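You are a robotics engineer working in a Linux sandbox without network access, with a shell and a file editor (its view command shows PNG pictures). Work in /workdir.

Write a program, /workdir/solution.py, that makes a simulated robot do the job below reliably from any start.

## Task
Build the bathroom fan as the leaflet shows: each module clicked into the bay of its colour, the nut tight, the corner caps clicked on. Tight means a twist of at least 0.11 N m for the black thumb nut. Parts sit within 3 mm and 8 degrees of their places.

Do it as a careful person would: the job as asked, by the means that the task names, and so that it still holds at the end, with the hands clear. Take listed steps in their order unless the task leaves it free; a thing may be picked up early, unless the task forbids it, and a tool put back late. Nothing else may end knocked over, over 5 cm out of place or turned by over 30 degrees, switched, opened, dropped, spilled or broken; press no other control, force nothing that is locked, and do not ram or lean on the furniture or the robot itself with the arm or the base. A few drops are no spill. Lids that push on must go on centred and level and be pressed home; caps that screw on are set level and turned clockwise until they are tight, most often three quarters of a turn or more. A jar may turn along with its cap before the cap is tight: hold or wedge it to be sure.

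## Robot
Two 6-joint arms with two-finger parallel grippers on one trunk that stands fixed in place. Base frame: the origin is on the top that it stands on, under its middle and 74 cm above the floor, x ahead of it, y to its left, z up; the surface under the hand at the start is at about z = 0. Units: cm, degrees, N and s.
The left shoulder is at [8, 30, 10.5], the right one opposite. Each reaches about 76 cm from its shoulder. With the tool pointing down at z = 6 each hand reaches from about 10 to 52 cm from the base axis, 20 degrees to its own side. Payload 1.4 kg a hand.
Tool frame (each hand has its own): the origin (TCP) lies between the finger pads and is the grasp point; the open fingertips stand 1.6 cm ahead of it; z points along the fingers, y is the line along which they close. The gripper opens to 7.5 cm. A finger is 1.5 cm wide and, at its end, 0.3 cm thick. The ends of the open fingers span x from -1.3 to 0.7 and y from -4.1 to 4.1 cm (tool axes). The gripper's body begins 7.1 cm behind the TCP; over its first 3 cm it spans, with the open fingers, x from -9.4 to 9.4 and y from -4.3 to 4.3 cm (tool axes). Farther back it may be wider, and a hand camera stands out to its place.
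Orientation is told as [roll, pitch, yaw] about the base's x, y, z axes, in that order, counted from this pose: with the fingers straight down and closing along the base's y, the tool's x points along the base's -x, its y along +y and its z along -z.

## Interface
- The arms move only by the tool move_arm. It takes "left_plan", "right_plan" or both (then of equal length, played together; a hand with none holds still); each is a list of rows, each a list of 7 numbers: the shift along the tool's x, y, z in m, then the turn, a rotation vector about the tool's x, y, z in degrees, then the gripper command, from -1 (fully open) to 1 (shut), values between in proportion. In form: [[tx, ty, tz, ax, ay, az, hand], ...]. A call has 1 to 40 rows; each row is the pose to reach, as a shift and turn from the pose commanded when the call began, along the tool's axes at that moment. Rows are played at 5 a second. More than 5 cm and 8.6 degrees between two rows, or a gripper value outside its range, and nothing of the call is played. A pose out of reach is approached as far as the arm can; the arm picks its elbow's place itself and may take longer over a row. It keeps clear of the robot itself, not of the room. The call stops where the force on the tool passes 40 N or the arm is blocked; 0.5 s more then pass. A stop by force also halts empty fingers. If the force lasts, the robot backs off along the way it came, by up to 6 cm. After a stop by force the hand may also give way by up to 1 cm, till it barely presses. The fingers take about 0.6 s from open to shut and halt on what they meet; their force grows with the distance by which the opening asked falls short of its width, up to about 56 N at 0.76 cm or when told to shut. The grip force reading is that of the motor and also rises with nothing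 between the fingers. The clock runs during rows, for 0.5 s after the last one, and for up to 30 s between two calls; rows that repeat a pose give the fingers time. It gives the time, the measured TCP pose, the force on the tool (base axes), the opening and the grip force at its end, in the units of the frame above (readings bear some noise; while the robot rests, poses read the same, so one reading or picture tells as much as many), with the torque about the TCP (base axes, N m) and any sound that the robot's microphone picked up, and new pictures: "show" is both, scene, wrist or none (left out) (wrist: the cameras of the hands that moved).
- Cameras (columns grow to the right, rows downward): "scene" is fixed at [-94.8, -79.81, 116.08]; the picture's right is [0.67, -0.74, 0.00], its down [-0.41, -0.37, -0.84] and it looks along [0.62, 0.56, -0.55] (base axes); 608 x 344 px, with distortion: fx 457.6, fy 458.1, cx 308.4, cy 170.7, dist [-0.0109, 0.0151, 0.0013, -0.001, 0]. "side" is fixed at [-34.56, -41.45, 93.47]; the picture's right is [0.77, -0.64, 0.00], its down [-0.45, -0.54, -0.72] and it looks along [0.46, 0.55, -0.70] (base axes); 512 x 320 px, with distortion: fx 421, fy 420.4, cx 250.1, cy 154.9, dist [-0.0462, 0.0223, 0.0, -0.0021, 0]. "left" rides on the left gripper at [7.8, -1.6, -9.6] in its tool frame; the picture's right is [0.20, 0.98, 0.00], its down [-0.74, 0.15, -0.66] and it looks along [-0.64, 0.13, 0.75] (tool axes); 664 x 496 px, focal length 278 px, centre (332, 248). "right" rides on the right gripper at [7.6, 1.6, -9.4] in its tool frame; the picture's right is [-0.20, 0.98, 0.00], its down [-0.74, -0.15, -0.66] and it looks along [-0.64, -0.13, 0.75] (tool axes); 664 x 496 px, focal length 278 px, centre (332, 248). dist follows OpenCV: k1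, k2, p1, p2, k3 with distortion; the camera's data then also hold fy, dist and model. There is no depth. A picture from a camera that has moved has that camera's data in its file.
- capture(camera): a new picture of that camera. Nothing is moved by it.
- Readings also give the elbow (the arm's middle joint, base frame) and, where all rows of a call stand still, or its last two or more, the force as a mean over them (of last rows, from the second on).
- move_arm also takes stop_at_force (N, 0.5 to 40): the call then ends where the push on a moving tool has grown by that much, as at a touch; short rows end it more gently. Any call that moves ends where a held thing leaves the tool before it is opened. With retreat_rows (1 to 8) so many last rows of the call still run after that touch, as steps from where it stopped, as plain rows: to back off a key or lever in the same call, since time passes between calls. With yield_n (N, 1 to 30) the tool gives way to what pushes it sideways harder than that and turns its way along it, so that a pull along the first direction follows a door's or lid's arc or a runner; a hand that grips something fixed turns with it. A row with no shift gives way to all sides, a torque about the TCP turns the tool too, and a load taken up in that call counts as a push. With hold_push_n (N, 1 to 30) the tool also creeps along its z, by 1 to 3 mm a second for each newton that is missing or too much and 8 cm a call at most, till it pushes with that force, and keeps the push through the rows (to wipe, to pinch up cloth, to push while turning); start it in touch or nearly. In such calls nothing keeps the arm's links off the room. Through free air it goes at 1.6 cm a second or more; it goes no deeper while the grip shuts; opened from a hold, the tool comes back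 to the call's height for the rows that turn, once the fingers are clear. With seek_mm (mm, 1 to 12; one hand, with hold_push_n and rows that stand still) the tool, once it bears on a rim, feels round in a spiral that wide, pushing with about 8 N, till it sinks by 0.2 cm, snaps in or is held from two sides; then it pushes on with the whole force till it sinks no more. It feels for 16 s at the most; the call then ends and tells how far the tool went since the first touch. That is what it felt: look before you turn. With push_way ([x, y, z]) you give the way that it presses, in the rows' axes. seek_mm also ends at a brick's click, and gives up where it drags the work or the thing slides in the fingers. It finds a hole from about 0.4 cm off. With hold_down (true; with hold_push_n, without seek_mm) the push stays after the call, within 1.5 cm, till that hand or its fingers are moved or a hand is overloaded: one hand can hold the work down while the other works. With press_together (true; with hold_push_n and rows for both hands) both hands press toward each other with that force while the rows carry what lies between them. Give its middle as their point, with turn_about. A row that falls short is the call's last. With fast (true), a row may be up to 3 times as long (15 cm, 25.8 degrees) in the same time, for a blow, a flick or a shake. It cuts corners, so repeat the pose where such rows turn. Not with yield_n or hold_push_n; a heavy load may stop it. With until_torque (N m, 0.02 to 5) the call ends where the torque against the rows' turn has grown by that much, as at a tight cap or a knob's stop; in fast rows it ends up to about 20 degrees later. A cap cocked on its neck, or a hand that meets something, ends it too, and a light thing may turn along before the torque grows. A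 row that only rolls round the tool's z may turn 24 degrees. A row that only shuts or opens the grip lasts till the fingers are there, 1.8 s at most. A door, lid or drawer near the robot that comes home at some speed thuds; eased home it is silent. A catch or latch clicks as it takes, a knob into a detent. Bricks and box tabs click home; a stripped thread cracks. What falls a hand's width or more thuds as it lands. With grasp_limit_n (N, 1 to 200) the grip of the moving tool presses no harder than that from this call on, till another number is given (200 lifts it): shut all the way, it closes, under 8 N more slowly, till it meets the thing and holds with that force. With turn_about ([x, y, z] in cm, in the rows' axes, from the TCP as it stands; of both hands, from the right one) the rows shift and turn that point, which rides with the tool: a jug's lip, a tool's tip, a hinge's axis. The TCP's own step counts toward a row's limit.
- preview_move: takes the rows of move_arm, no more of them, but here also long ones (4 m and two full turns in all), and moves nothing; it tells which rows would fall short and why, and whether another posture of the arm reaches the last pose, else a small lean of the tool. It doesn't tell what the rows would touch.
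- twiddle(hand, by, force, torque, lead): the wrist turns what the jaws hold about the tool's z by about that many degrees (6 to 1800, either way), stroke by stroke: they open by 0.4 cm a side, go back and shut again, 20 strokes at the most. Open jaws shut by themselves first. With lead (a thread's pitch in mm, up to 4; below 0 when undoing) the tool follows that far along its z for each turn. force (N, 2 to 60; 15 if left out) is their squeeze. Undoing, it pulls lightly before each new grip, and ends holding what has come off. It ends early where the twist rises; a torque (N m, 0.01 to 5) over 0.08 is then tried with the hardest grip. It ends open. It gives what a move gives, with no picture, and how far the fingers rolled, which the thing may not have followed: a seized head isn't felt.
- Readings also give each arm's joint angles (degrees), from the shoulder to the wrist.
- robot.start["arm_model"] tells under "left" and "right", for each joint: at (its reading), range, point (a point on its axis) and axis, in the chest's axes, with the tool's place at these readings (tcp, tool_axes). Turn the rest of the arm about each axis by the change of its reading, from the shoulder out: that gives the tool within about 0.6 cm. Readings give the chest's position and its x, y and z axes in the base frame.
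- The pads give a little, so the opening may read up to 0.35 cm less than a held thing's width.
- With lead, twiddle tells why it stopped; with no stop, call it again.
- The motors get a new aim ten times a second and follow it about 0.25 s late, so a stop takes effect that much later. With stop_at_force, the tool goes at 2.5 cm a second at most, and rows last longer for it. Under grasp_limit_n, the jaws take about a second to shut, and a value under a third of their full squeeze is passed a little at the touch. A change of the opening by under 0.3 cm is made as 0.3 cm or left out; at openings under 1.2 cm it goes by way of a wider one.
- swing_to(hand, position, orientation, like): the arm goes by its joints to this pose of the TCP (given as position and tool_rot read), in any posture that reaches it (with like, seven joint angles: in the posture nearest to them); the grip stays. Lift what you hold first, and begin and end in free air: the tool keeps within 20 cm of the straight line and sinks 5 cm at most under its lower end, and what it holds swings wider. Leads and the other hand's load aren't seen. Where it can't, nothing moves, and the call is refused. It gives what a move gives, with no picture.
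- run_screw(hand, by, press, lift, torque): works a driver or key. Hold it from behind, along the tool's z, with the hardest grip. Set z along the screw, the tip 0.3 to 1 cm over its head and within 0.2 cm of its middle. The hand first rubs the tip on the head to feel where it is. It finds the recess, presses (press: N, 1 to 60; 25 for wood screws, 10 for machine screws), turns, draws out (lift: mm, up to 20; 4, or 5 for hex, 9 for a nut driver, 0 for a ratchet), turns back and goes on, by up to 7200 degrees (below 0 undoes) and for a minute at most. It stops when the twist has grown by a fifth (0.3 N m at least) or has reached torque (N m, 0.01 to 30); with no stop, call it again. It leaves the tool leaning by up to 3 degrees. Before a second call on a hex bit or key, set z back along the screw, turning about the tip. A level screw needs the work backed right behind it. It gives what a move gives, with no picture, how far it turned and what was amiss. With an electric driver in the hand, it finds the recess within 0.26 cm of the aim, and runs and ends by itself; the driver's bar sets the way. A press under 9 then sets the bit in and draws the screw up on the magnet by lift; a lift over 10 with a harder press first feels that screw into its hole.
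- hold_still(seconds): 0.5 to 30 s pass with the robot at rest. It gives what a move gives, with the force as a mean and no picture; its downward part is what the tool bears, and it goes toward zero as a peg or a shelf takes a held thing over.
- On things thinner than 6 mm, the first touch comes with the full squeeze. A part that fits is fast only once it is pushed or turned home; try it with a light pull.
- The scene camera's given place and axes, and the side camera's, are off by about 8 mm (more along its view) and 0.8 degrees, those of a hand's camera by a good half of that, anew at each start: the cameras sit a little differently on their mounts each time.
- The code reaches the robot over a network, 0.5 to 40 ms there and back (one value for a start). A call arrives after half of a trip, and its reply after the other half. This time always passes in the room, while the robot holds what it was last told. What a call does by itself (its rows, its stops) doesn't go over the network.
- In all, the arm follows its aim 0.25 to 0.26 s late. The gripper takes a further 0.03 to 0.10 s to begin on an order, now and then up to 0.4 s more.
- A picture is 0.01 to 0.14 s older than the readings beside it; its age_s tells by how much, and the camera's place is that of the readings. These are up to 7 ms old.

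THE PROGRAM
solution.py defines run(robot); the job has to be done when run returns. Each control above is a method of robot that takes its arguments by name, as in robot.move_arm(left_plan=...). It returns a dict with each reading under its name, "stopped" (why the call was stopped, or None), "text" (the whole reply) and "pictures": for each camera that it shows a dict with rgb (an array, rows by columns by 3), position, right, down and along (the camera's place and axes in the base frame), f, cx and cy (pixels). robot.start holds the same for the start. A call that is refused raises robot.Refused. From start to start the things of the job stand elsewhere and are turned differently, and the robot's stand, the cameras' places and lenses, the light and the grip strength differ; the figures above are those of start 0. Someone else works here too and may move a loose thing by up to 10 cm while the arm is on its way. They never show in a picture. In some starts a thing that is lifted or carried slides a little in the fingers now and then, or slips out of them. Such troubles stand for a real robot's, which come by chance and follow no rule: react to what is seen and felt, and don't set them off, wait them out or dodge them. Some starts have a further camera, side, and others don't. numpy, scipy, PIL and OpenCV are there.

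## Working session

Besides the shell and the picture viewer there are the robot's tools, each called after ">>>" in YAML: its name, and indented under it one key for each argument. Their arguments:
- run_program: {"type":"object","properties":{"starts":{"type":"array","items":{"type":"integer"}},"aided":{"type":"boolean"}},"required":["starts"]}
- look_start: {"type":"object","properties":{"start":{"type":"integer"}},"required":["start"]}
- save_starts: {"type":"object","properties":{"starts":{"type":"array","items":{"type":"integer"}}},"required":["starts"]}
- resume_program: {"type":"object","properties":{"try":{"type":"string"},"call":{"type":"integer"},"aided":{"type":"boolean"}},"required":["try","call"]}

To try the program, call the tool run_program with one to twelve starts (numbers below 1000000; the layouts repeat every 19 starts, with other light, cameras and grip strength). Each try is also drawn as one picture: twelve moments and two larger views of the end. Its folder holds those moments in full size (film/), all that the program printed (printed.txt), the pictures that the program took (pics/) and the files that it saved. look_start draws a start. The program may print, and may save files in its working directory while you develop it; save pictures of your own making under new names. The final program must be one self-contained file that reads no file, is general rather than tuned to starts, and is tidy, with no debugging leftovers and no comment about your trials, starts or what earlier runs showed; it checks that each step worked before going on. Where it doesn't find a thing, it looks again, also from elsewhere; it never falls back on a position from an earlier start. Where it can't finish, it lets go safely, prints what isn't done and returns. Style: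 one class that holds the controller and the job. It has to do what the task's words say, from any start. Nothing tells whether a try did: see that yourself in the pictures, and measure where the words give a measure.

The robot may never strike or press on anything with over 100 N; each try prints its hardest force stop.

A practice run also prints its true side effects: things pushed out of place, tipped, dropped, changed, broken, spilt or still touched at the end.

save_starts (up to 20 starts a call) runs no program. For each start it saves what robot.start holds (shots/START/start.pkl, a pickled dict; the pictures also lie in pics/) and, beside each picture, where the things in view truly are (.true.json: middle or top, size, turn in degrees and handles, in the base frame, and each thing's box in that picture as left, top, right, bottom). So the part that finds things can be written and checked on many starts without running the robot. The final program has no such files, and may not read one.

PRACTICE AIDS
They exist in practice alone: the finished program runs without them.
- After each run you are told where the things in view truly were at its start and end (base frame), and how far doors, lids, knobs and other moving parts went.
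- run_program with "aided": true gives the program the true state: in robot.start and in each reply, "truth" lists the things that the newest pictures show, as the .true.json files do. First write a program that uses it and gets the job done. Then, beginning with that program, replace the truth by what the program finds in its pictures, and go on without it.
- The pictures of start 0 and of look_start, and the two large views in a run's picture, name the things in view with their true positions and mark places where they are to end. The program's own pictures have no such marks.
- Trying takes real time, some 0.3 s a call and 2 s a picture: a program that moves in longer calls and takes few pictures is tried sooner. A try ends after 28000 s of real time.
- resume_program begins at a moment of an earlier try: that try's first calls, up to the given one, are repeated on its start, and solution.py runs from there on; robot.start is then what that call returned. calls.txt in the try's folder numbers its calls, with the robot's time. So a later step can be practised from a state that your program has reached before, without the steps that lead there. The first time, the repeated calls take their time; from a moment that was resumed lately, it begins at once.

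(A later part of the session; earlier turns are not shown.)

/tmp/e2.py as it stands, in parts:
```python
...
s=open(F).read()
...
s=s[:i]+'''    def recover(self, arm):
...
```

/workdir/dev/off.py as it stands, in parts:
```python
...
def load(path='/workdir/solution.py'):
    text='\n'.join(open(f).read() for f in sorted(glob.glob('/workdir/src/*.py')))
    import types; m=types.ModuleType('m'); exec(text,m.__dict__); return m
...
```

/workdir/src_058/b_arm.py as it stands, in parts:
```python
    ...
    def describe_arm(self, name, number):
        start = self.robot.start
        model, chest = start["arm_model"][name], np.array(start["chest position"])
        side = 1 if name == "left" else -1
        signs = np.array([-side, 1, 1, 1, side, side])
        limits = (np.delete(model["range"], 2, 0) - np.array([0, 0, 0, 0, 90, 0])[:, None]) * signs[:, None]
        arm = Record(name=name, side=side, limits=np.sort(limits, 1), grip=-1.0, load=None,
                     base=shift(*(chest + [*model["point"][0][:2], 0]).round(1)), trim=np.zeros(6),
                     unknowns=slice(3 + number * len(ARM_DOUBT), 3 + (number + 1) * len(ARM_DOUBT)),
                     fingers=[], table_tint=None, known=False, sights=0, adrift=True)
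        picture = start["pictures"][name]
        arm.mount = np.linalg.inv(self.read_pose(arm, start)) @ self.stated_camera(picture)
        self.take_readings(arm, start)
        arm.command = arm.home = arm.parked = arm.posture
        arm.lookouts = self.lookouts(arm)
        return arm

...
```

View /workdir/viz/m.png

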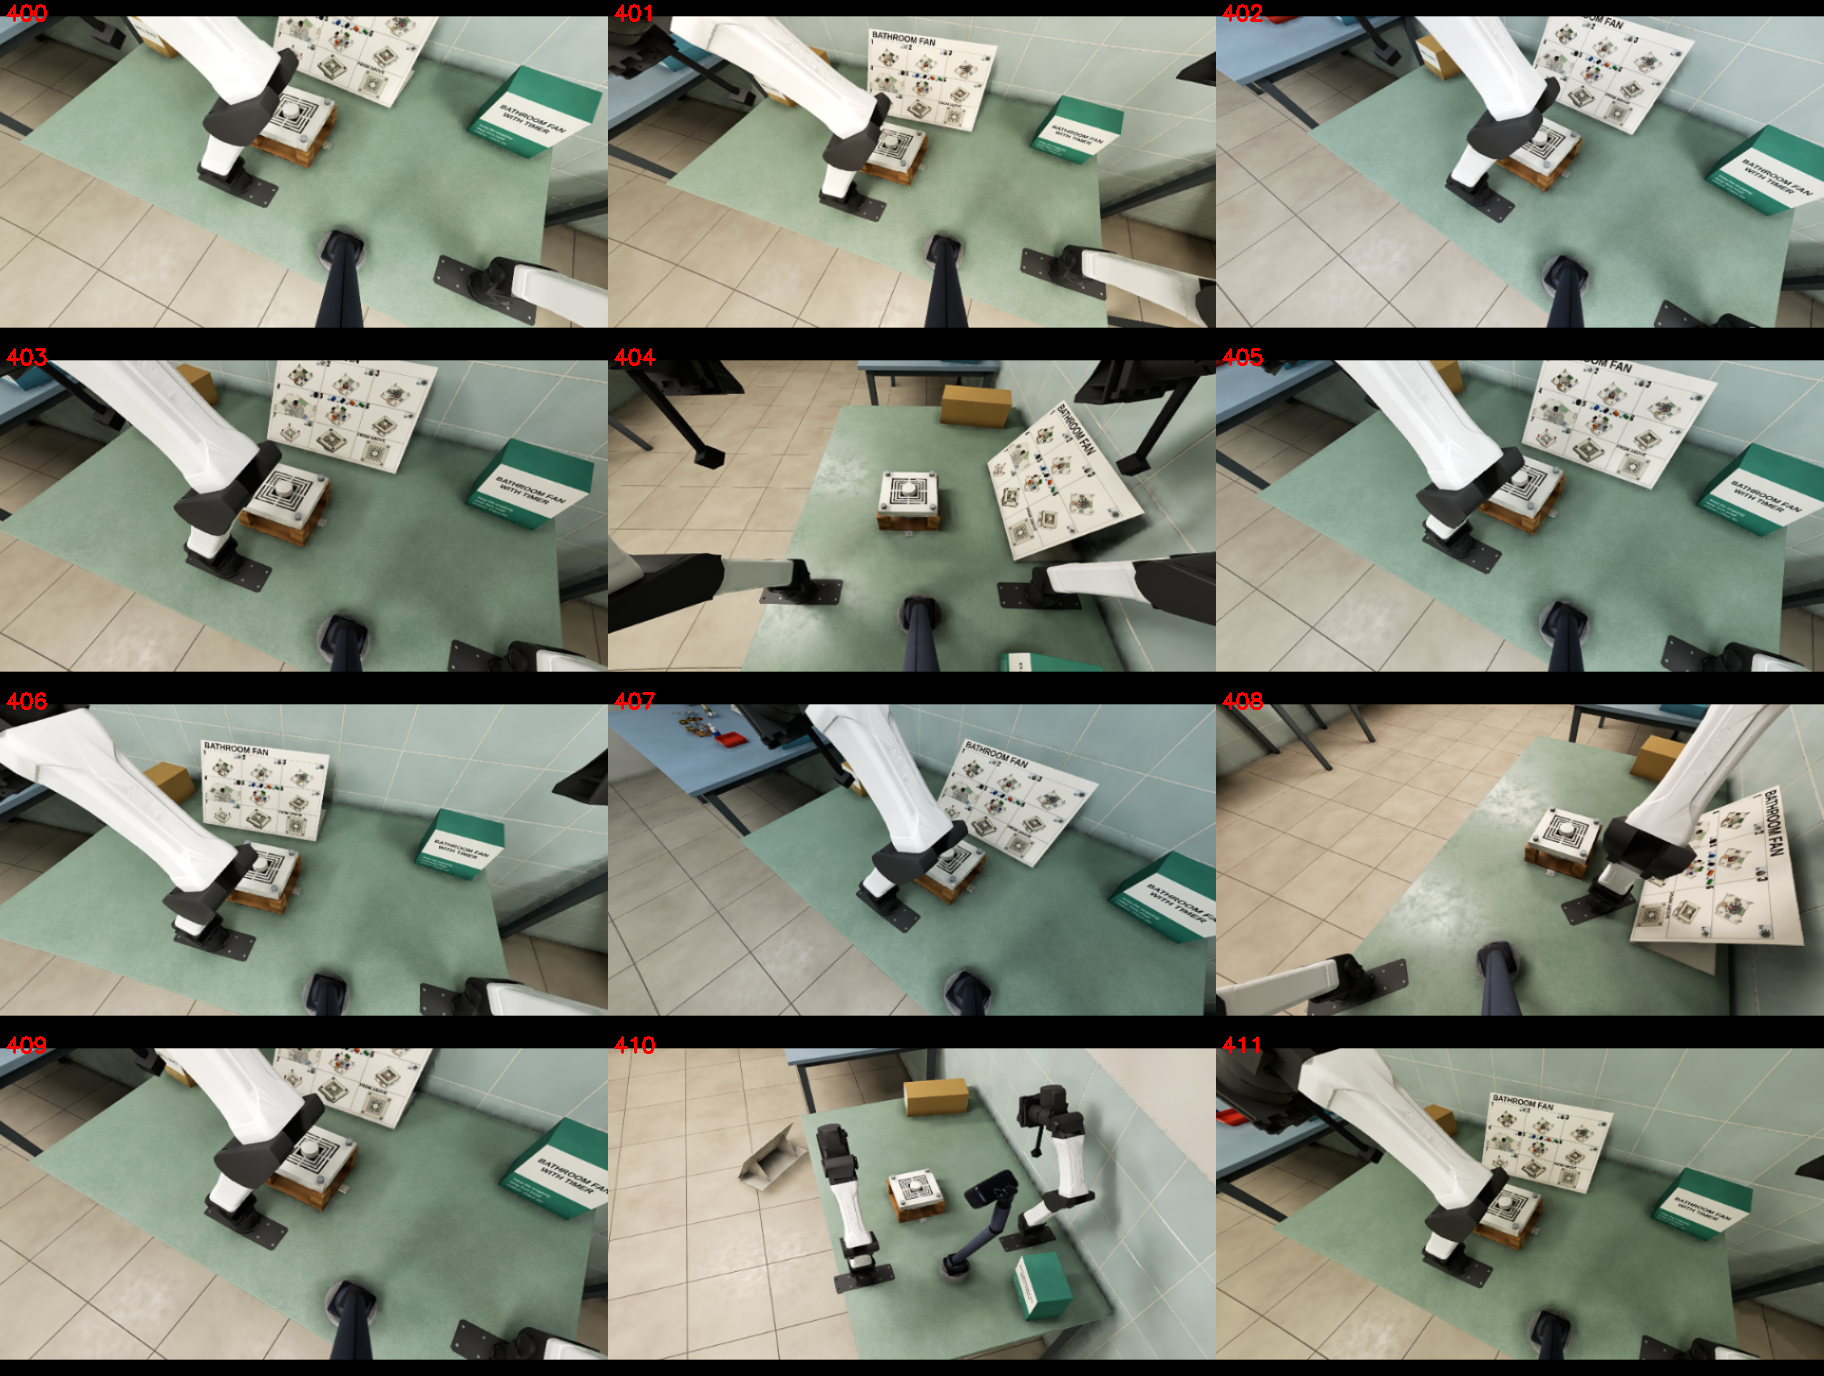

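```bash
cd /workdir; cat > dev/vend.py <<'EOF'
"""vend.py RUN lo hi: overhead crops of the housing from hand pictures: before the grille goes on, and at the end"""
import sys,glob,json,cv2,numpy as np
run=sys.argv[1]; starts=range(int(sys.argv[2]),int(sys.argv[3])+1); mode=sys.argv[4]
H={5:(35,3.5),11:(35,3.5),9:(27.2,-29.3)}
def proj(j,P):
    R=np.array([j['right'],j['down'],j['along']]); q=(P-np.array(j['position']))@R.T
    return np.c_[j['f']*q[:,0]/q[:,2]+j['cx'],j['f']*q[:,1]/q[:,2]+j['cy']],q[:,2]
ims=[]
for n in starts:
    fs=[f for f in sorted(glob.glob(f'runs/{run}_start{n}/pics/*.json'),key=lambda f:int(f.split('/')[-1].split('_')[0])) if 'left' in f or 'right' in f]
    if mode=='end':
        f=fs[-1]
    else:
        c=np.array([[*H.get(n%19,(26.5,25)),8.]]); best=None
        for f in fs:
            j=json.load(open(f)); px,d=proj(j,c)
            if not(3<d[0]<30 and 60<px[0,0]<600 and 0<px[0,1]<400): continue
            im=cv2.imread(f[:-4]+'png').astype(int); b,g,r=np.moveaxis(im,2,0)
            org=((r>150)&(r>1.5*g)&(r>3*b)).sum(); blu=((b>1.5*r)&(b>1.25*g)&(b>70)).sum(); grn=((g>1.5*r)&(g>1.6*b)&(g>70)).sum()
            if min(org,blu)>150 or min(org,grn)>400 and blu>20: best=f
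        f=best
    im=cv2.resize(cv2.imread(f[:-4]+'png')[:400],(600,362)); im=(255*(im/255.)**0.8).astype(np.uint8)
    cv2.putText(im,'%d %s'%(n,f.split('/')[-1][:-5]),(5,20),0,0.6,(0,0,255),2); ims.append(im)
while len(ims)%3: ims.append(0*ims[0])
cv2.imwrite('viz/%s.png'%mode,np.vstack([np.hstack(ims[k:k+3]) for k in range(0,len(ims),3)]))
EOF
python3 dev/vend.py 058 400 411 end; python3 dev/vend.py 058 400 411 mid
```

```text
(no output)
```

View /workdir/viz/end.png

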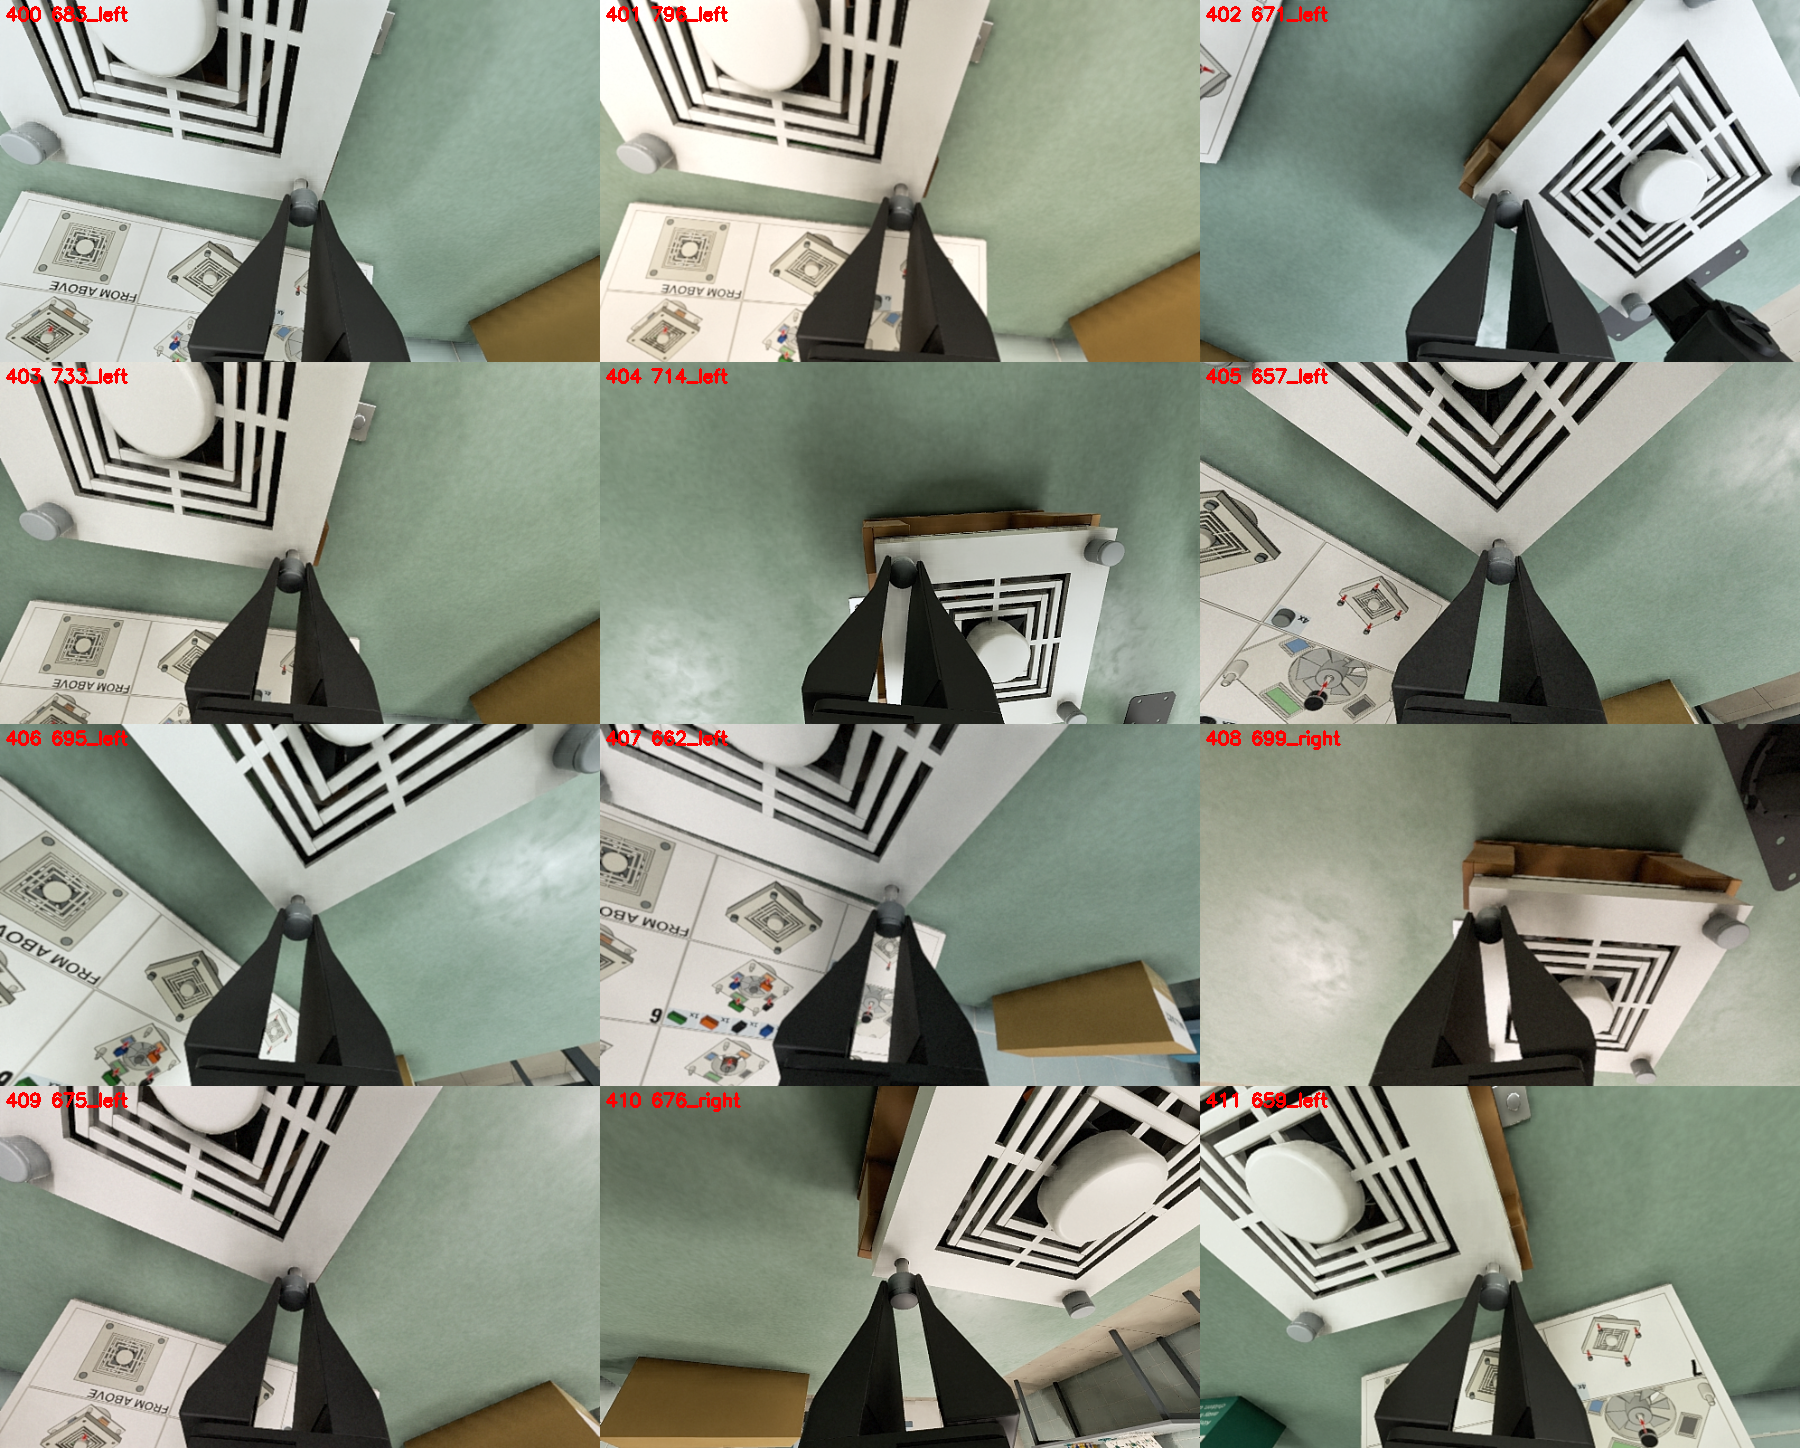

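View /workdir/viz/mid.png

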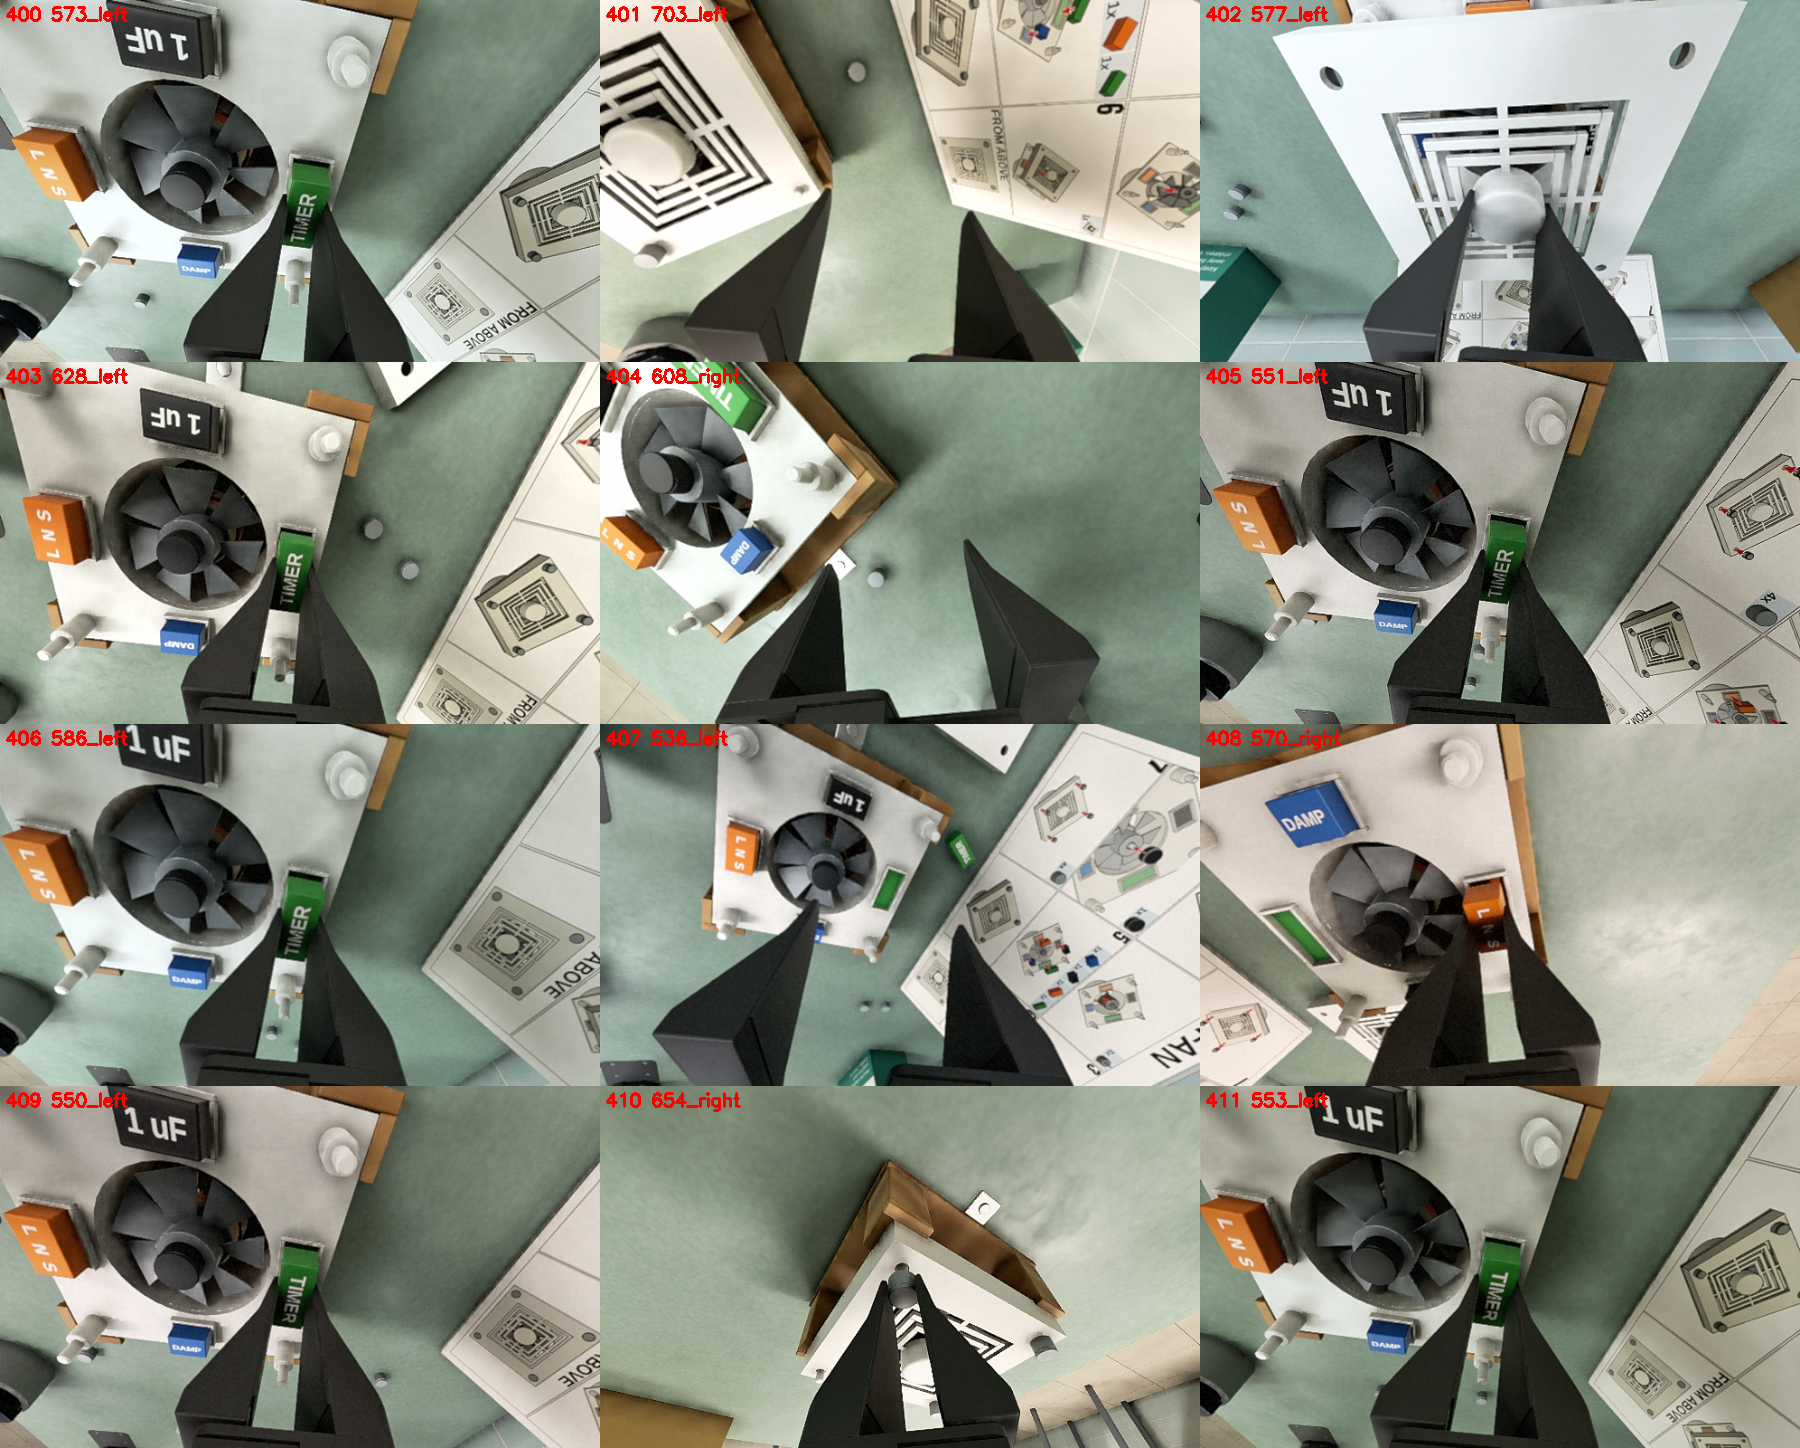

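>>> run_program:
  starts: [412,413,414,415,416,417,418]

```text
start 412: the program ran to its end; ended at 1161 s after 621 calls; force stops 0; side effects: none; picture: runs/059_start412/film.png
truly, at the start (base frame, cm): fan motor middle [17.6, 46.6, 3.6], turned 41.0 degrees; grey impeller middle [30.9, 64.9, 1.2], turned 89.0 degrees; fan grille middle [34.6, 47.9, 1.9], turned 81.0 degrees; green timer module middle [17.4, -9.5, 0.9], turned 92.0 degrees; orange terminal block middle [23.4, 10.9, 0.9], turned 4.0 degrees; black capacitor middle [40.2, 23.4, 0.9], turned 162.0 degrees; blue damp sensor middle [35.9, 7.5, 0.9], turned -141.0 degrees; black thumb nut middle [7.3, 13.7, 0.7], turned -77.0 degrees; grey corner cap middle [28.9, 10.9, 0.7], turned 83.0 degrees; grey corner cap middle [39.0, -16.4, 0.7], turned 92.0 degrees; grey corner cap middle [11.7, -2.9, 0.7], turned 74.0 degrees; grey corner cap middle [21.6, 5.9, 0.7], turned 178.0 degrees; fan carton middle [52.1, -26.9, 8.5], turned -99.0 degrees; fan housing middle [26.5, 25.0, 5.9], turned -90.0 degrees; leaflet middle [61.8, 12.9, 13.3], turned -90.0 degrees
truly, at the end (base frame, cm): fan motor middle [26.5, 25.0, 5.4], turned -92.0 degrees; grey impeller middle [26.5, 24.9, 6.7], turned 30.0 degrees; fan grille middle [26.5, 24.9, 9.5], turned 0.0 degrees; green timer module middle [32.7, 24.9, 8.3], turned 90.0 degrees; black capacitor middle [26.5, 31.1, 8.3], turned 90.0 degrees; grey corner cap middle [19.9, 18.4, 10.5], turned 82.0 degrees; grey corner cap middle [33.1, 18.3, 10.5], turned 123.0 degrees; grey corner cap middle [33.1, 31.5, 10.5], turned 165.0 degrees; grey corner cap middle [19.9, 31.6, 10.5], turned -125.0 degrees; fan carton middle [52.1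, -26.9, 8.5], turned -99.0 degrees
Setback: the cap part has moved
Setback: the cap part isn't where it was
The fan is built.

start 413: the program ran to its end; ended at 1094 s after 591 calls; force stops 0; side effects: none; picture: runs/059_start413/film.png
truly, at the start (base frame, cm): fan motor middle [21.6, 63.4, 3.6], turned 178.0 degrees; grey impeller middle [13.0, 53.6, 1.2], turned 34.0 degrees; fan grille middle [36.7, 49.9, 1.9], turned 93.0 degrees; green timer module middle [45.3, 19.7, 0.9], turned -141.0 degrees; orange terminal block middle [31.0, 11.7, 0.9], turned 110.0 degrees; black capacitor middle [25.6, 4.0, 0.9], turned -108.0 degrees; blue damp sensor middle [23.4, -2.5, 0.9], turned 18.0 degrees; black thumb nut middle [43.7, 7.7, 0.7], turned 65.0 degrees; grey corner cap middle [13.9, 19.0, 0.7], turned -51.0 degrees; grey corner cap middle [31.6, -0.1, 0.7], turned 129.0 degrees; grey corner cap middle [38.6, 6.5, 0.7], turned -16.0 degrees; grey corner cap middle [41.4, 26.8, 0.7], turned -154.0 degrees; fan carton middle [52.0, -27.0, 8.5], turned -99.0 degrees; fan housing middle [26.5, 25.0, 5.9], turned -90.0 degrees; leaflet middle [60.9, 25.0, 13.3], turned -90.0 degrees
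truly, at the end (base frame, cm): fan motor middle [26.5, 25.1, 5.4], turned 88.0 degrees; grey impeller middle [26.4, 25.1, 6.7], turned -35.0 degrees; fan grille middle [26.5, 25.0, 9.5], turned 90.0 degrees; orange terminal block middle [20.4, 25.0, 8.3], turned 90.0 degrees; black capacitor middle [26.5, 31.2, 8.3], turned -91.0 degrees; grey corner cap middle [33.1, 31.6, 10.5], turned 157.0 degrees; grey corner cap middle [19.9, 31.6, 10.5], turned -172.0 degrees; grey corner cap middle [33.1, 18.4, 10.5], turned -17.0 degrees; grey corner cap middle [19.9, 18.4, 10.5], turned -94.0 degrees; fan carton middle [52.0, -27.0, 8.5], turned -99.0 degrees
The fan is built.

start 414: the program ran to its end; ended at 1689 s after 787 calls; force stops 0; side effects: none; picture: runs/059_start414/film.png
truly, at the start (base frame, cm): fan motor middle [16.0, 47.2, 3.6], turned 169.0 degrees; grey impeller middle [24.6, 67.5, 1.2], turned 178.0 degrees; fan grille middle [33.9, 47.7, 1.9], turned -64.0 degrees; green timer module middle [29.6, -4.4, 0.9], turned -41.0 degrees; orange terminal block middle [45.1, -6.4, 0.9], turned -93.0 degrees; black capacitor middle [9.4, 18.0, 0.9], turned -149.0 degrees; blue damp sensor middle [32.7, 10.5, 0.9], turned -165.0 degrees; black thumb nut middle [22.9, -2.2, 0.7], turned -72.0 degrees; grey corner cap middle [15.9, 24.5, 0.7], turned 177.0 degrees; grey corner cap middle [31.5, 6.4, 0.7], turned -10.0 degrees; grey corner cap middle [24.2, 11.1, 0.7], turned 27.0 degrees; grey corner cap middle [22.6, 1.9, 0.7], turned -155.0 degrees; fan carton middle [52.0, -26.9, 8.5], turned -99.0 degrees; fan housing middle [26.5, 25.0, 5.9], turned -90.0 degrees; leaflet middle [58.8, 23.3, 13.3], turned -93.0 degrees
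truly, at the end (base frame, cm): fan motor middle [26.5, 25.0, 5.4], turned 88.0 degrees; grey impeller middle [26.5, 24.9, 6.7], turned 89.0 degrees; fan grille middle [26.5, 25.1, 9.5], turned -90.0 degrees; green timer module middle [32.6, 25.0, 8.3], turned -90.0 degrees; orange terminal block middle [20.3, 25.1, 8.3], turned -89.0 degrees; grey corner cap middle [33.1, 31.6, 10.5], turned -154.0 degrees; grey corner cap middle [19.9, 31.7, 10.5], turned 48.0 degrees; grey corner cap middle [19.9, 18.5, 10.5], turned -64.0 degrees; grey corner cap middle [33.1, 18.4, 10.5], turned -66.0 degrees; fan carton middle [52.0, -26.9, 8.5], turned -99.0 degrees
Setback: the orange part doesn't go in
Setback: the cap part isn't where it was
The fan is built.

start 415: the program ran to its end; ended at 196 s after 79 calls; force stops 0; side effects: none; picture: runs/059_start415/film.png
truly, at the start (base frame, cm): fan motor middle [43.4, 24.6, 3.6], turned -70.0 degrees; grey impeller middle [19.7, 51.3, 1.2], turned 151.0 degrees; fan grille middle [40.8, 46.6, 1.9], turned 90.0 degrees; green timer module middle [47.3, 10.3, 0.9], turned 117.0 degrees; orange terminal block middle [18.7, 1.1, 0.9], turned 176.0 degrees; black capacitor middle [21.3, 42.4, 0.9], turned -138.0 degrees; blue damp sensor middle [28.4, 6.5, 0.9], turned 129.0 degrees; black thumb nut middle [13.0, 12.6, 0.7], turned 141.0 degrees; grey corner cap middle [15.9, -10.5, 0.7], turned -89.0 degrees; grey corner cap middle [23.0, 8.6, 0.7], turned 46.0 degrees; grey corner cap middle [39.8, 17.4, 0.7], turned 90.0 degrees; grey corner cap middle [48.0, 4.0, 0.7], turned 42.0 degrees; fan carton middle [52.0, -27.0, 8.5], turned -99.0 degrees; fan housing middle [26.5, 25.0, 5.9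], turned -90.0 degrees; leaflet middle [62.6, 18.6, 13.3], turned -89.0 degrees
truly, at the end (base frame, cm): fan motor middle [43.4, 24.6, 3.6], turned -70.0 degrees; grey impeller middle [19.7, 51.3, 1.2], turned 151.0 degrees; fan grille middle [40.8, 46.6, 1.9], turned 90.0 degrees; green timer module middle [47.3, 10.3, 0.9], turned 117.0 degrees; orange terminal block middle [18.7, 1.1, 0.9], turned 176.0 degrees; black capacitor middle [21.3, 42.4, 0.9], turned -138.0 degrees; blue damp sensor middle [28.4, 6.5, 0.9], turned 129.0 degrees; black thumb nut middle [13.0, 12.6, 0.7], turned 141.0 degrees; grey corner cap middle [15.9, -10.5, 0.7], turned -89.0 degrees; grey corner cap middle [23.0, 8.6, 0.7], turned 46.0 degrees; grey corner cap middle [39.8, 17.4, 0.7], turned 90.0 degrees; grey corner cap middle [48.0, 4.0, 0.7], turned 42.0 degrees; fan carton middle [52.0, -27.0, 8.5], turned -99.0 degrees
Stopped: the housing wasn't found
Not done: motor, impeller, nut, blue, black, orange, green, grille, cap, cap, cap, cap

start 416: the program ran to its end; ended at 1282 s after 668 calls; force stops 0; side effects: none; picture: runs/059_start416/film.png
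truly, at the start (base frame, cm): fan motor middle [13.7, 46.5, 3.6], turned -21.0 degrees; grey impeller middle [20.7, 66.9, 1.2], turned 53.0 degrees; fan grille middle [27.0, 48.5, 1.9], turned -89.0 degrees; green timer module middle [19.7, -12.7, 0.9], turned -13.0 degrees; orange terminal block middle [15.5, 4.8, 0.9], turned 5.0 degrees; black capacitor middle [11.6, 23.3, 0.9], turned 16.0 degrees; blue damp sensor middle [41.7, 24.6, 0.9], turned 9.0 degrees; black thumb nut middle [25.1, -12.7, 0.7], turned 14.0 degrees; grey corner cap middle [31.2, -10.6, 0.7], turned -51.0 degrees; grey corner cap middle [41.6, 34.5, 0.7], turned -1.0 degrees; grey corner cap middle [42.2, 20.5, 0.7], turned -157.0 degrees; grey corner cap middle [24.7, 5.5, 0.7], turned -63.0 degrees; fan carton middle [52.0, -27.0, 8.5], turned -99.0 degrees; fan housing middle [26.5, 25.0, 5.9], turned -90.0 degrees; leaflet middle [58.8, 29.6, 13.3], turned -100.0 degrees
truly, at the end (base frame, cm): fan motor middle [26.5, 25.0, 5.4], turned -92.0 degrees; grey impeller middle [26.5, 25.1, 6.7], turned -38.0 degrees; fan grille middle [26.6, 24.9, 9.5], turned -180.0 degrees; green timer module middle [32.7, 25.0, 8.3], turned -91.0 degrees; black capacitor middle [26.5, 31.1, 8.3], turned 90.0 degrees; grey corner cap middle [33.1, 31.6, 10.5], turned -81.0 degrees; grey corner cap middle [33.1, 18.4, 10.5], turned 149.0 degrees; grey corner cap middle [19.9, 18.4, 10.5], turned -97.0 degrees; fan carton middle [52.0, -27.0, 8.5], turned -99.0 degrees
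Setback: the cap part isn't where it was
The fan is built.

start 417: the program ran to its end; ended at 1110 s after 594 calls; force stops 0; side effects: none; picture: runs/059_start417/film.png
truly, at the start (base frame, cm): fan motor middle [42.4, 32.3, 3.6], turned -78.0 degrees; grey impeller middle [13.3, 55.6, 1.2], turned -105.0 degrees; fan grille middle [40.4, 51.6, 1.9], turned -47.0 degrees; green timer module middle [33.2, -4.6, 0.9], turned -33.0 degrees; orange terminal block middle [28.1, 0.7, 0.9], turned -152.0 degrees; black capacitor middle [11.5, -1.0, 0.9], turned -51.0 degrees; blue damp sensor middle [16.7, -6.1, 0.9], turned 45.0 degrees; black thumb nut middle [41.7, 23.4, 0.7], turned -131.0 degrees; grey corner cap middle [36.8, 13.4, 0.7], turned -169.0 degrees; grey corner cap middle [30.5, 9.6, 0.7], turned 116.0 degrees; grey corner cap middle [26.4, 5.1, 0.7], turned 39.0 degrees; grey corner cap middle [38.6, -10.8, 0.7], turned 176.0 degrees; fan carton middle [52.0, -27.0, 8.5], turned -99.0 degrees; fan housing middle [26.5, 25.0, 5.9], turned -90.0 degrees; leaflet middle [57.9, 15.4, 13.3], turned -94.0 degrees
truly, at the end (base frame, cm): grey impeller middle [26.7, 25.0, 6.7], turned 165.0 degrees; fan grille middle [26.6, 24.9, 9.5], turned -90.0 degrees; green timer module middle [32.7, 25.0, 8.3], turned -91.0 degrees; grey corner cap middle [33.2, 18.4, 10.5], turned -78.0 degrees; grey corner cap middle [20.0, 18.4, 10.5], turned 117.0 degrees; grey corner cap middle [33.2, 31.6, 10.5], turned -122.0 degrees; fan carton middle [52.0, -27.0, 8.5], turned -99.0 degrees
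The fan is built.

start 418: the program ran to its end; ended at 1185 s after 616 calls; force stops 0; side effects: none; picture: runs/059_start418/film.png
truly, at the start (base frame, cm): fan motor middle [15.5, 42.9, 3.6], turned 175.0 degrees; grey impeller middle [20.5, 63.3, 1.2], turned 104.0 degrees; fan grille middle [32.7, 47.2, 1.9], turned -83.0 degrees; green timer module middle [18.1, -9.2, 0.9], turned -92.0 degrees; orange terminal block middle [30.6, 6.7, 0.9], turned 16.0 degrees; black capacitor middle [11.6, 6.5, 0.9], turned -110.0 degrees; blue damp sensor middle [29.2, -12.7, 0.9], turned -71.0 degrees; black thumb nut middle [7.8, 16.1, 0.7], turned 176.0 degrees; grey corner cap middle [18.1, 6.4, 0.7], turned -106.0 degrees; grey corner cap middle [26.0, 1.7, 0.7], turned 71.0 degrees; grey corner cap middle [30.5, 2.7, 0.7], turned -82.0 degrees; grey corner cap middle [28.5, 11.9, 0.7], turned 161.0 degrees; fan carton middle [52.0, -27.0, 8.5], turned -99.0 degrees; fan housing middle [26.5, 25.0, 5.9], turned -90.0 degrees; leaflet middle [57.6, 18.7, 13.3], turned -103.0 degrees
truly, at the end (base frame, cm): fan motor middle [26.5, 25.1, 5.4], turned 88.0 degrees; grey impeller middle [26.4, 25.0, 6.7], turned 13.0 degrees; fan grille middle [26.6, 25.0, 9.5], turned -90.0 degrees; green timer module middle [32.7, 25.0, 8.3], turned -91.0 degrees; blue damp sensor middle [26.5, 18.9, 8.3], turned -90.0 degrees; grey corner cap middle [19.9, 18.4, 10.5], turned -74.0 degrees; grey corner cap middle [33.1, 18.4, 10.5], turned 71.0 degrees; grey corner cap middle [33.1, 31.6, 10.5], turned -21.0 degrees; fan carton middle [52.0, -27.0, 8.5], turned -99.0 degrees
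The fan is built.
```

```bash
cd /workdir; cmp solution.py final_058.py && echo same; ls runs/059_start415 runs/059_start415/pics | head -80; cat runs/059_start415/printed.txt | tail -30; cat /tmp/m1.py
```

```text
same
runs/059_start415:
calls.txt
film
film.png
pics
printed.txt
solution.py

runs/059_start415/pics:
000_left.json
000_left.png
000_right.json
000_right.png
000_scene.json
000_scene.png
000_side.json
000_side.png
009_scene.json
009_scene.png
010_side.json
010_side.png
013_left.json
013_left.png
016_left.json
016_left.png
018_left.json
018_left.png
021_left.json
021_left.png
024_left.json
024_left.png
027_left.json
027_left.png
030_left.json
030_left.png
033_left.json
033_left.png
037_left.json
037_left.png
040_left.json
040_left.png
046_left.json
046_left.png
054_left.json
054_left.png
061_left.json
061_left.png
064_left.json
064_left.png
071_right.json
071_right.png
074_right.json
074_right.png
076_right.json
076_right.png
080_right.json
080_right.png
083_right.json
083_right.png
087_right.json
087_right.png
089_right.json
089_right.png
093_right.json
093_right.png
097_left.json
097_left.png
101_left.json
101_left.png
Stopped: the housing wasn't found
Not done: motor, impeller, nut, blue, black, orange, green, grille, cap, cap, cap, cap
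import cv2, numpy as np, sys
ims=[cv2.imread(p) for p in sys.argv[1:]]
ims=[cv2.resize(i,(560,418)) for i in ims]
while len(ims)%3: ims.append(np.zeros_like(ims[0]))
cv2.imwrite('/workdir/viz/m.png',np.vstack([np.hstack(ims[k:k+3]) for k in range(0,len(ims),3)]))
```

```bash
cd /workdir; P=runs/059_start415/pics; python3 /tmp/m1.py $P/000_scene.png $P/000_side.png $P/000_left.png $P/013_left.png $P/016_left.png $P/018_left.png $P/021_left.png $P/024_left.png $P/027_left.png $P/030_left.png $P/033_left.png $P/037_left.png; grep -n "def sight_housing" -A60 solution.py; grep -n "housing wasn't found" -B50 solution.py
```

```text
1057:    def sight_housing(self, view):
1058-        """Looks for the housing where it is expected, else all over the view; learns from it and tells whether it is seen."""
1059-        mark, fit, doubt = self.mark(), None, None
1060-        if self.sightings:
1061-            doubt = self.doubt_about_mark(view)
1062-            fit = self.match(view, mark, mark.pose, 2 * doubt)
1063-        if (fit is None or fit.quality < 0.45) and mark is self.housing:
1064-            fits = (self.match(view, mark, pose, SPOT_DOUBT) for score, pose in self.spot_bays(view) if score > 1.3)
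1065-            fit = next((fit for fit in fits if fit and fit.quality > 0.65 and fit.count > 130), None)
1066-            if fit and (doubt is None or np.any(twist_between(mark.pose, fit.pose) ** 2 > 16 * np.diag(doubt) + 1)):
1067-                self.begin_anew(fit.pose)
1068-        if fit is None or fit.quality <= 0.65 or fit.count <= 60:
1069-            return False
1070-        self.calibrate(fit, mark)
1071-        view.arm.sights += 1
1072-        return True
1073-
1074-    # ------------------------------------------------------------------ charting the table
1075-
1076-    def overhead(self, view, layers, height, step=1):
1077-        """A picture, or layers made from it, as it falls on the map at that height; zero outside of it."""
1078-        size = step * CELL
1079-        to_world = np.array([[0, size, MAP_CORNER[0]], [size, 0, MAP_CORNER[1]], [0, 0, height], [0, 0, 1]])
1080-        lens = np.array([[view.f, 0, view.centre[0]], [0, view.f, view.centre[1]], [0, 0, 1]])
1081-        mapping = lens @ np.linalg.inv(view.camera)[:3] @ to_world
1082-        rows, columns = np.indices([count // step for count in MAP_SHAPE], np.float32)
1083-        x, y, depth = np.float32(mapping[:, 0, None, None] * columns + mapping[:, 1, None, None] * rows
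1084-                                 + mapping[:, 2, None, None])
1085-        x[depth < 1] = -1e4
1086-        return cv2.remap(layers, x / np.maximum(depth, 1), y / np.maximum(depth, 1), cv2.INTER_LINEAR)
1087-
1088-    def on_chart(self, layer, points):
1089-        return self.sample(np.float32(layer), (points[..., :2] - MAP_CORNER)[..., ::-1])
1090-
1091-    def past_known(self, view):
1092-        """Which pixels of a view don't show the hand, its load, an arm's base plate or the housing."""
1093-        clear, solids = np.ones(view.rgb.shape[:2], np.uint8), []
1094-        if view.arm:
1095-            solids += [carried(view.tool, corners) for corners in self.hand_solids(view.width)]
1096-            solids += [block_corners((*self.true_base(arm)[:2, 3], *BASE_PLATE)) for arm in self.arms]
1097-        if view.arm and view.load:
1098-            solids += [carried(view.tool @ view.load.pose, block_corners(block)) for block in BLOCKS[view.load.part.kind]]
1099-        if view.arm and self.housing.pose is not None:
1100-            solids.append(carried(self.housing.pose, block_corners(BLOCKS["housing"][0])))
1101-        for corners in solids:
1102-            outline = np.clip(self.pixels(view, corners), -1e4, 1e4).astype(np.int32)
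1103-            cv2.fillConvexPoly(clear, cv2.convexHull(outline), 0)
1104-        return cv2.erode(clear, disc(5)) > 0
1105-
1106-    def find_table(self, view):
1107-        """Notes in a view which pixels show bare table: smooth patches of its tint, not of the wall's paler one."""
1108-        view.tints = cv2.transform(np.log(cv2.GaussianBlur(view.rgb, (0, 0), 1.0) + 6), TINTS)
1109-        view.clear = self.past_known(view)
1110-        slopes = np.dstack([cv2.Sobel(view.tints, -1, k, 1 - k, scale=1 / 8) * np.float32([1, 2, 3]) for k in (0, 1)])
1111-        rows, columns = np.indices(view.clear.shape)
1112-        rays = np.dstack([columns - view.centre[0], rows - view.centre[1], 0 * rows + view.f]) @ view.camera[:3, :3].T
1113-        rays /= np.linalg.norm(rays, axis=2, keepdims=True)
1114-        ground = view.camera[:3, 3] - rays * view.camera[2, 3] / np.minimum(rays[..., 2:], -0.35)
1115-        smooth = view.clear & (np.linalg.norm(slopes, axis=2) < 0.045) & (rays[..., 2] < -0.35)
1116-        known = self.on_chart(self.table, ground) > 0.9 if view.arm else np.linalg.norm(ground - [16, 0, 0], axis=2) < 24
1117-        known &= smooth & (np.abs(view.tints[..., 1] - 0.19) < 0.11)
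1241-                return view
1242-        return None
1243-
1244-    def take_in(self, view):
1245-        """Charts what a view shows, and looks for the parts in it."""
1246-        self.chart(view)
1247-        free, distance = self.in_free_view(view.arm, view.posture[None], np.dstack([CHART, 0 * self.table]).reshape(-1, 3))
1248-        near = (distance < 48).reshape(self.table.shape)
1249-        self.curiosity[near & free.reshape(near.shape)] *= 0.3
1250-        self.curiosity[near & (self.overhead(view, view.table, 0, 4) > 0.7)] *= 0.2
1251-        if self.sightings:
1252-            self.notice(view)
1253-
1254-    # ------------------------------------------------------------------ finding the housing
1255-
1256-    def spot_bays(self, view, heights=(-3.0, 0.0, 3.0)):
1257-        """The likeliest poses of the housing, judged by the colours of its bays."""
1258-        found = []
1259-        for height in heights:
1260-            image = cv2.blur(self.overhead(view, view.rgb, PLATE + height, 2), (2, 2))
1261-            colours = image / (cv2.dilate(image, np.ones((9, 9))) + 10)
1262-            likeness = {name: np.maximum(1 - np.linalg.norm(colours - np.float32(colour), axis=2) / 0.5, 0)
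1263-                        * (0.3 if name == "black" else 1) * image.any(2) for name, colour in BAY_COLOURS.items()}
1264-            for yaw in range(0, 360, 6):
1265-                places = carried(turn("z", yaw), np.array([[*BAYS[name], 0] for name in likeness]))[:, :2]
1266-                score = sum(np.roll(layer, -np.round(place / (2 * CELL)).astype(int), (0, 1))
1267-                            for layer, place in zip(likeness.values(), places))
1268-                best = np.array(np.unravel_index(np.argmax(score), score.shape))
1269-                found.append((score.max(), shift(*(MAP_CORNER + (best - 0.5) * 2 * CELL), height) @ turn("z", yaw)))
1270-        return sorted(found, key=lambda entry: -entry[0])[:3]
1271-
1272-    def find_housing(self, views):
1273-        """Goes to look where these views suggest the housing, then all over, till a hand's camera has it."""
1274-        hints = sorted((self.spot_bays(view, [0.0])[0] for view in views), key=lambda hint: -hint[0])
1275-        places = [pose[:3, 3] + [0, 0, PLATE] for score, pose in hints[:2] if score > 0.9]
1276-        for attempt in range(24):
1277-            view = None
1278-            if attempt < 2 * len(places):
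1279-                place = places[attempt // 2]
1280-                arm = self.arms_near(place)[0]
1281-                postures = self.facing(arm, place, *((17, 27) if attempt % 2 else (22, 36)))
1282-                view = self.view_from(arm, postures[np.argsort(np.abs(postures - arm.posture).max(1))])
1283-            view = view or self.explore()
1284-            if view is None:
1285-                break
1286-            self.measure_fingers(view)
1287-            found = self.sight_housing(view)
1288-            self.take_in(view)
1289-            if found:
1290-                return
1291:        raise self.Stuck("the housing wasn't found")
```

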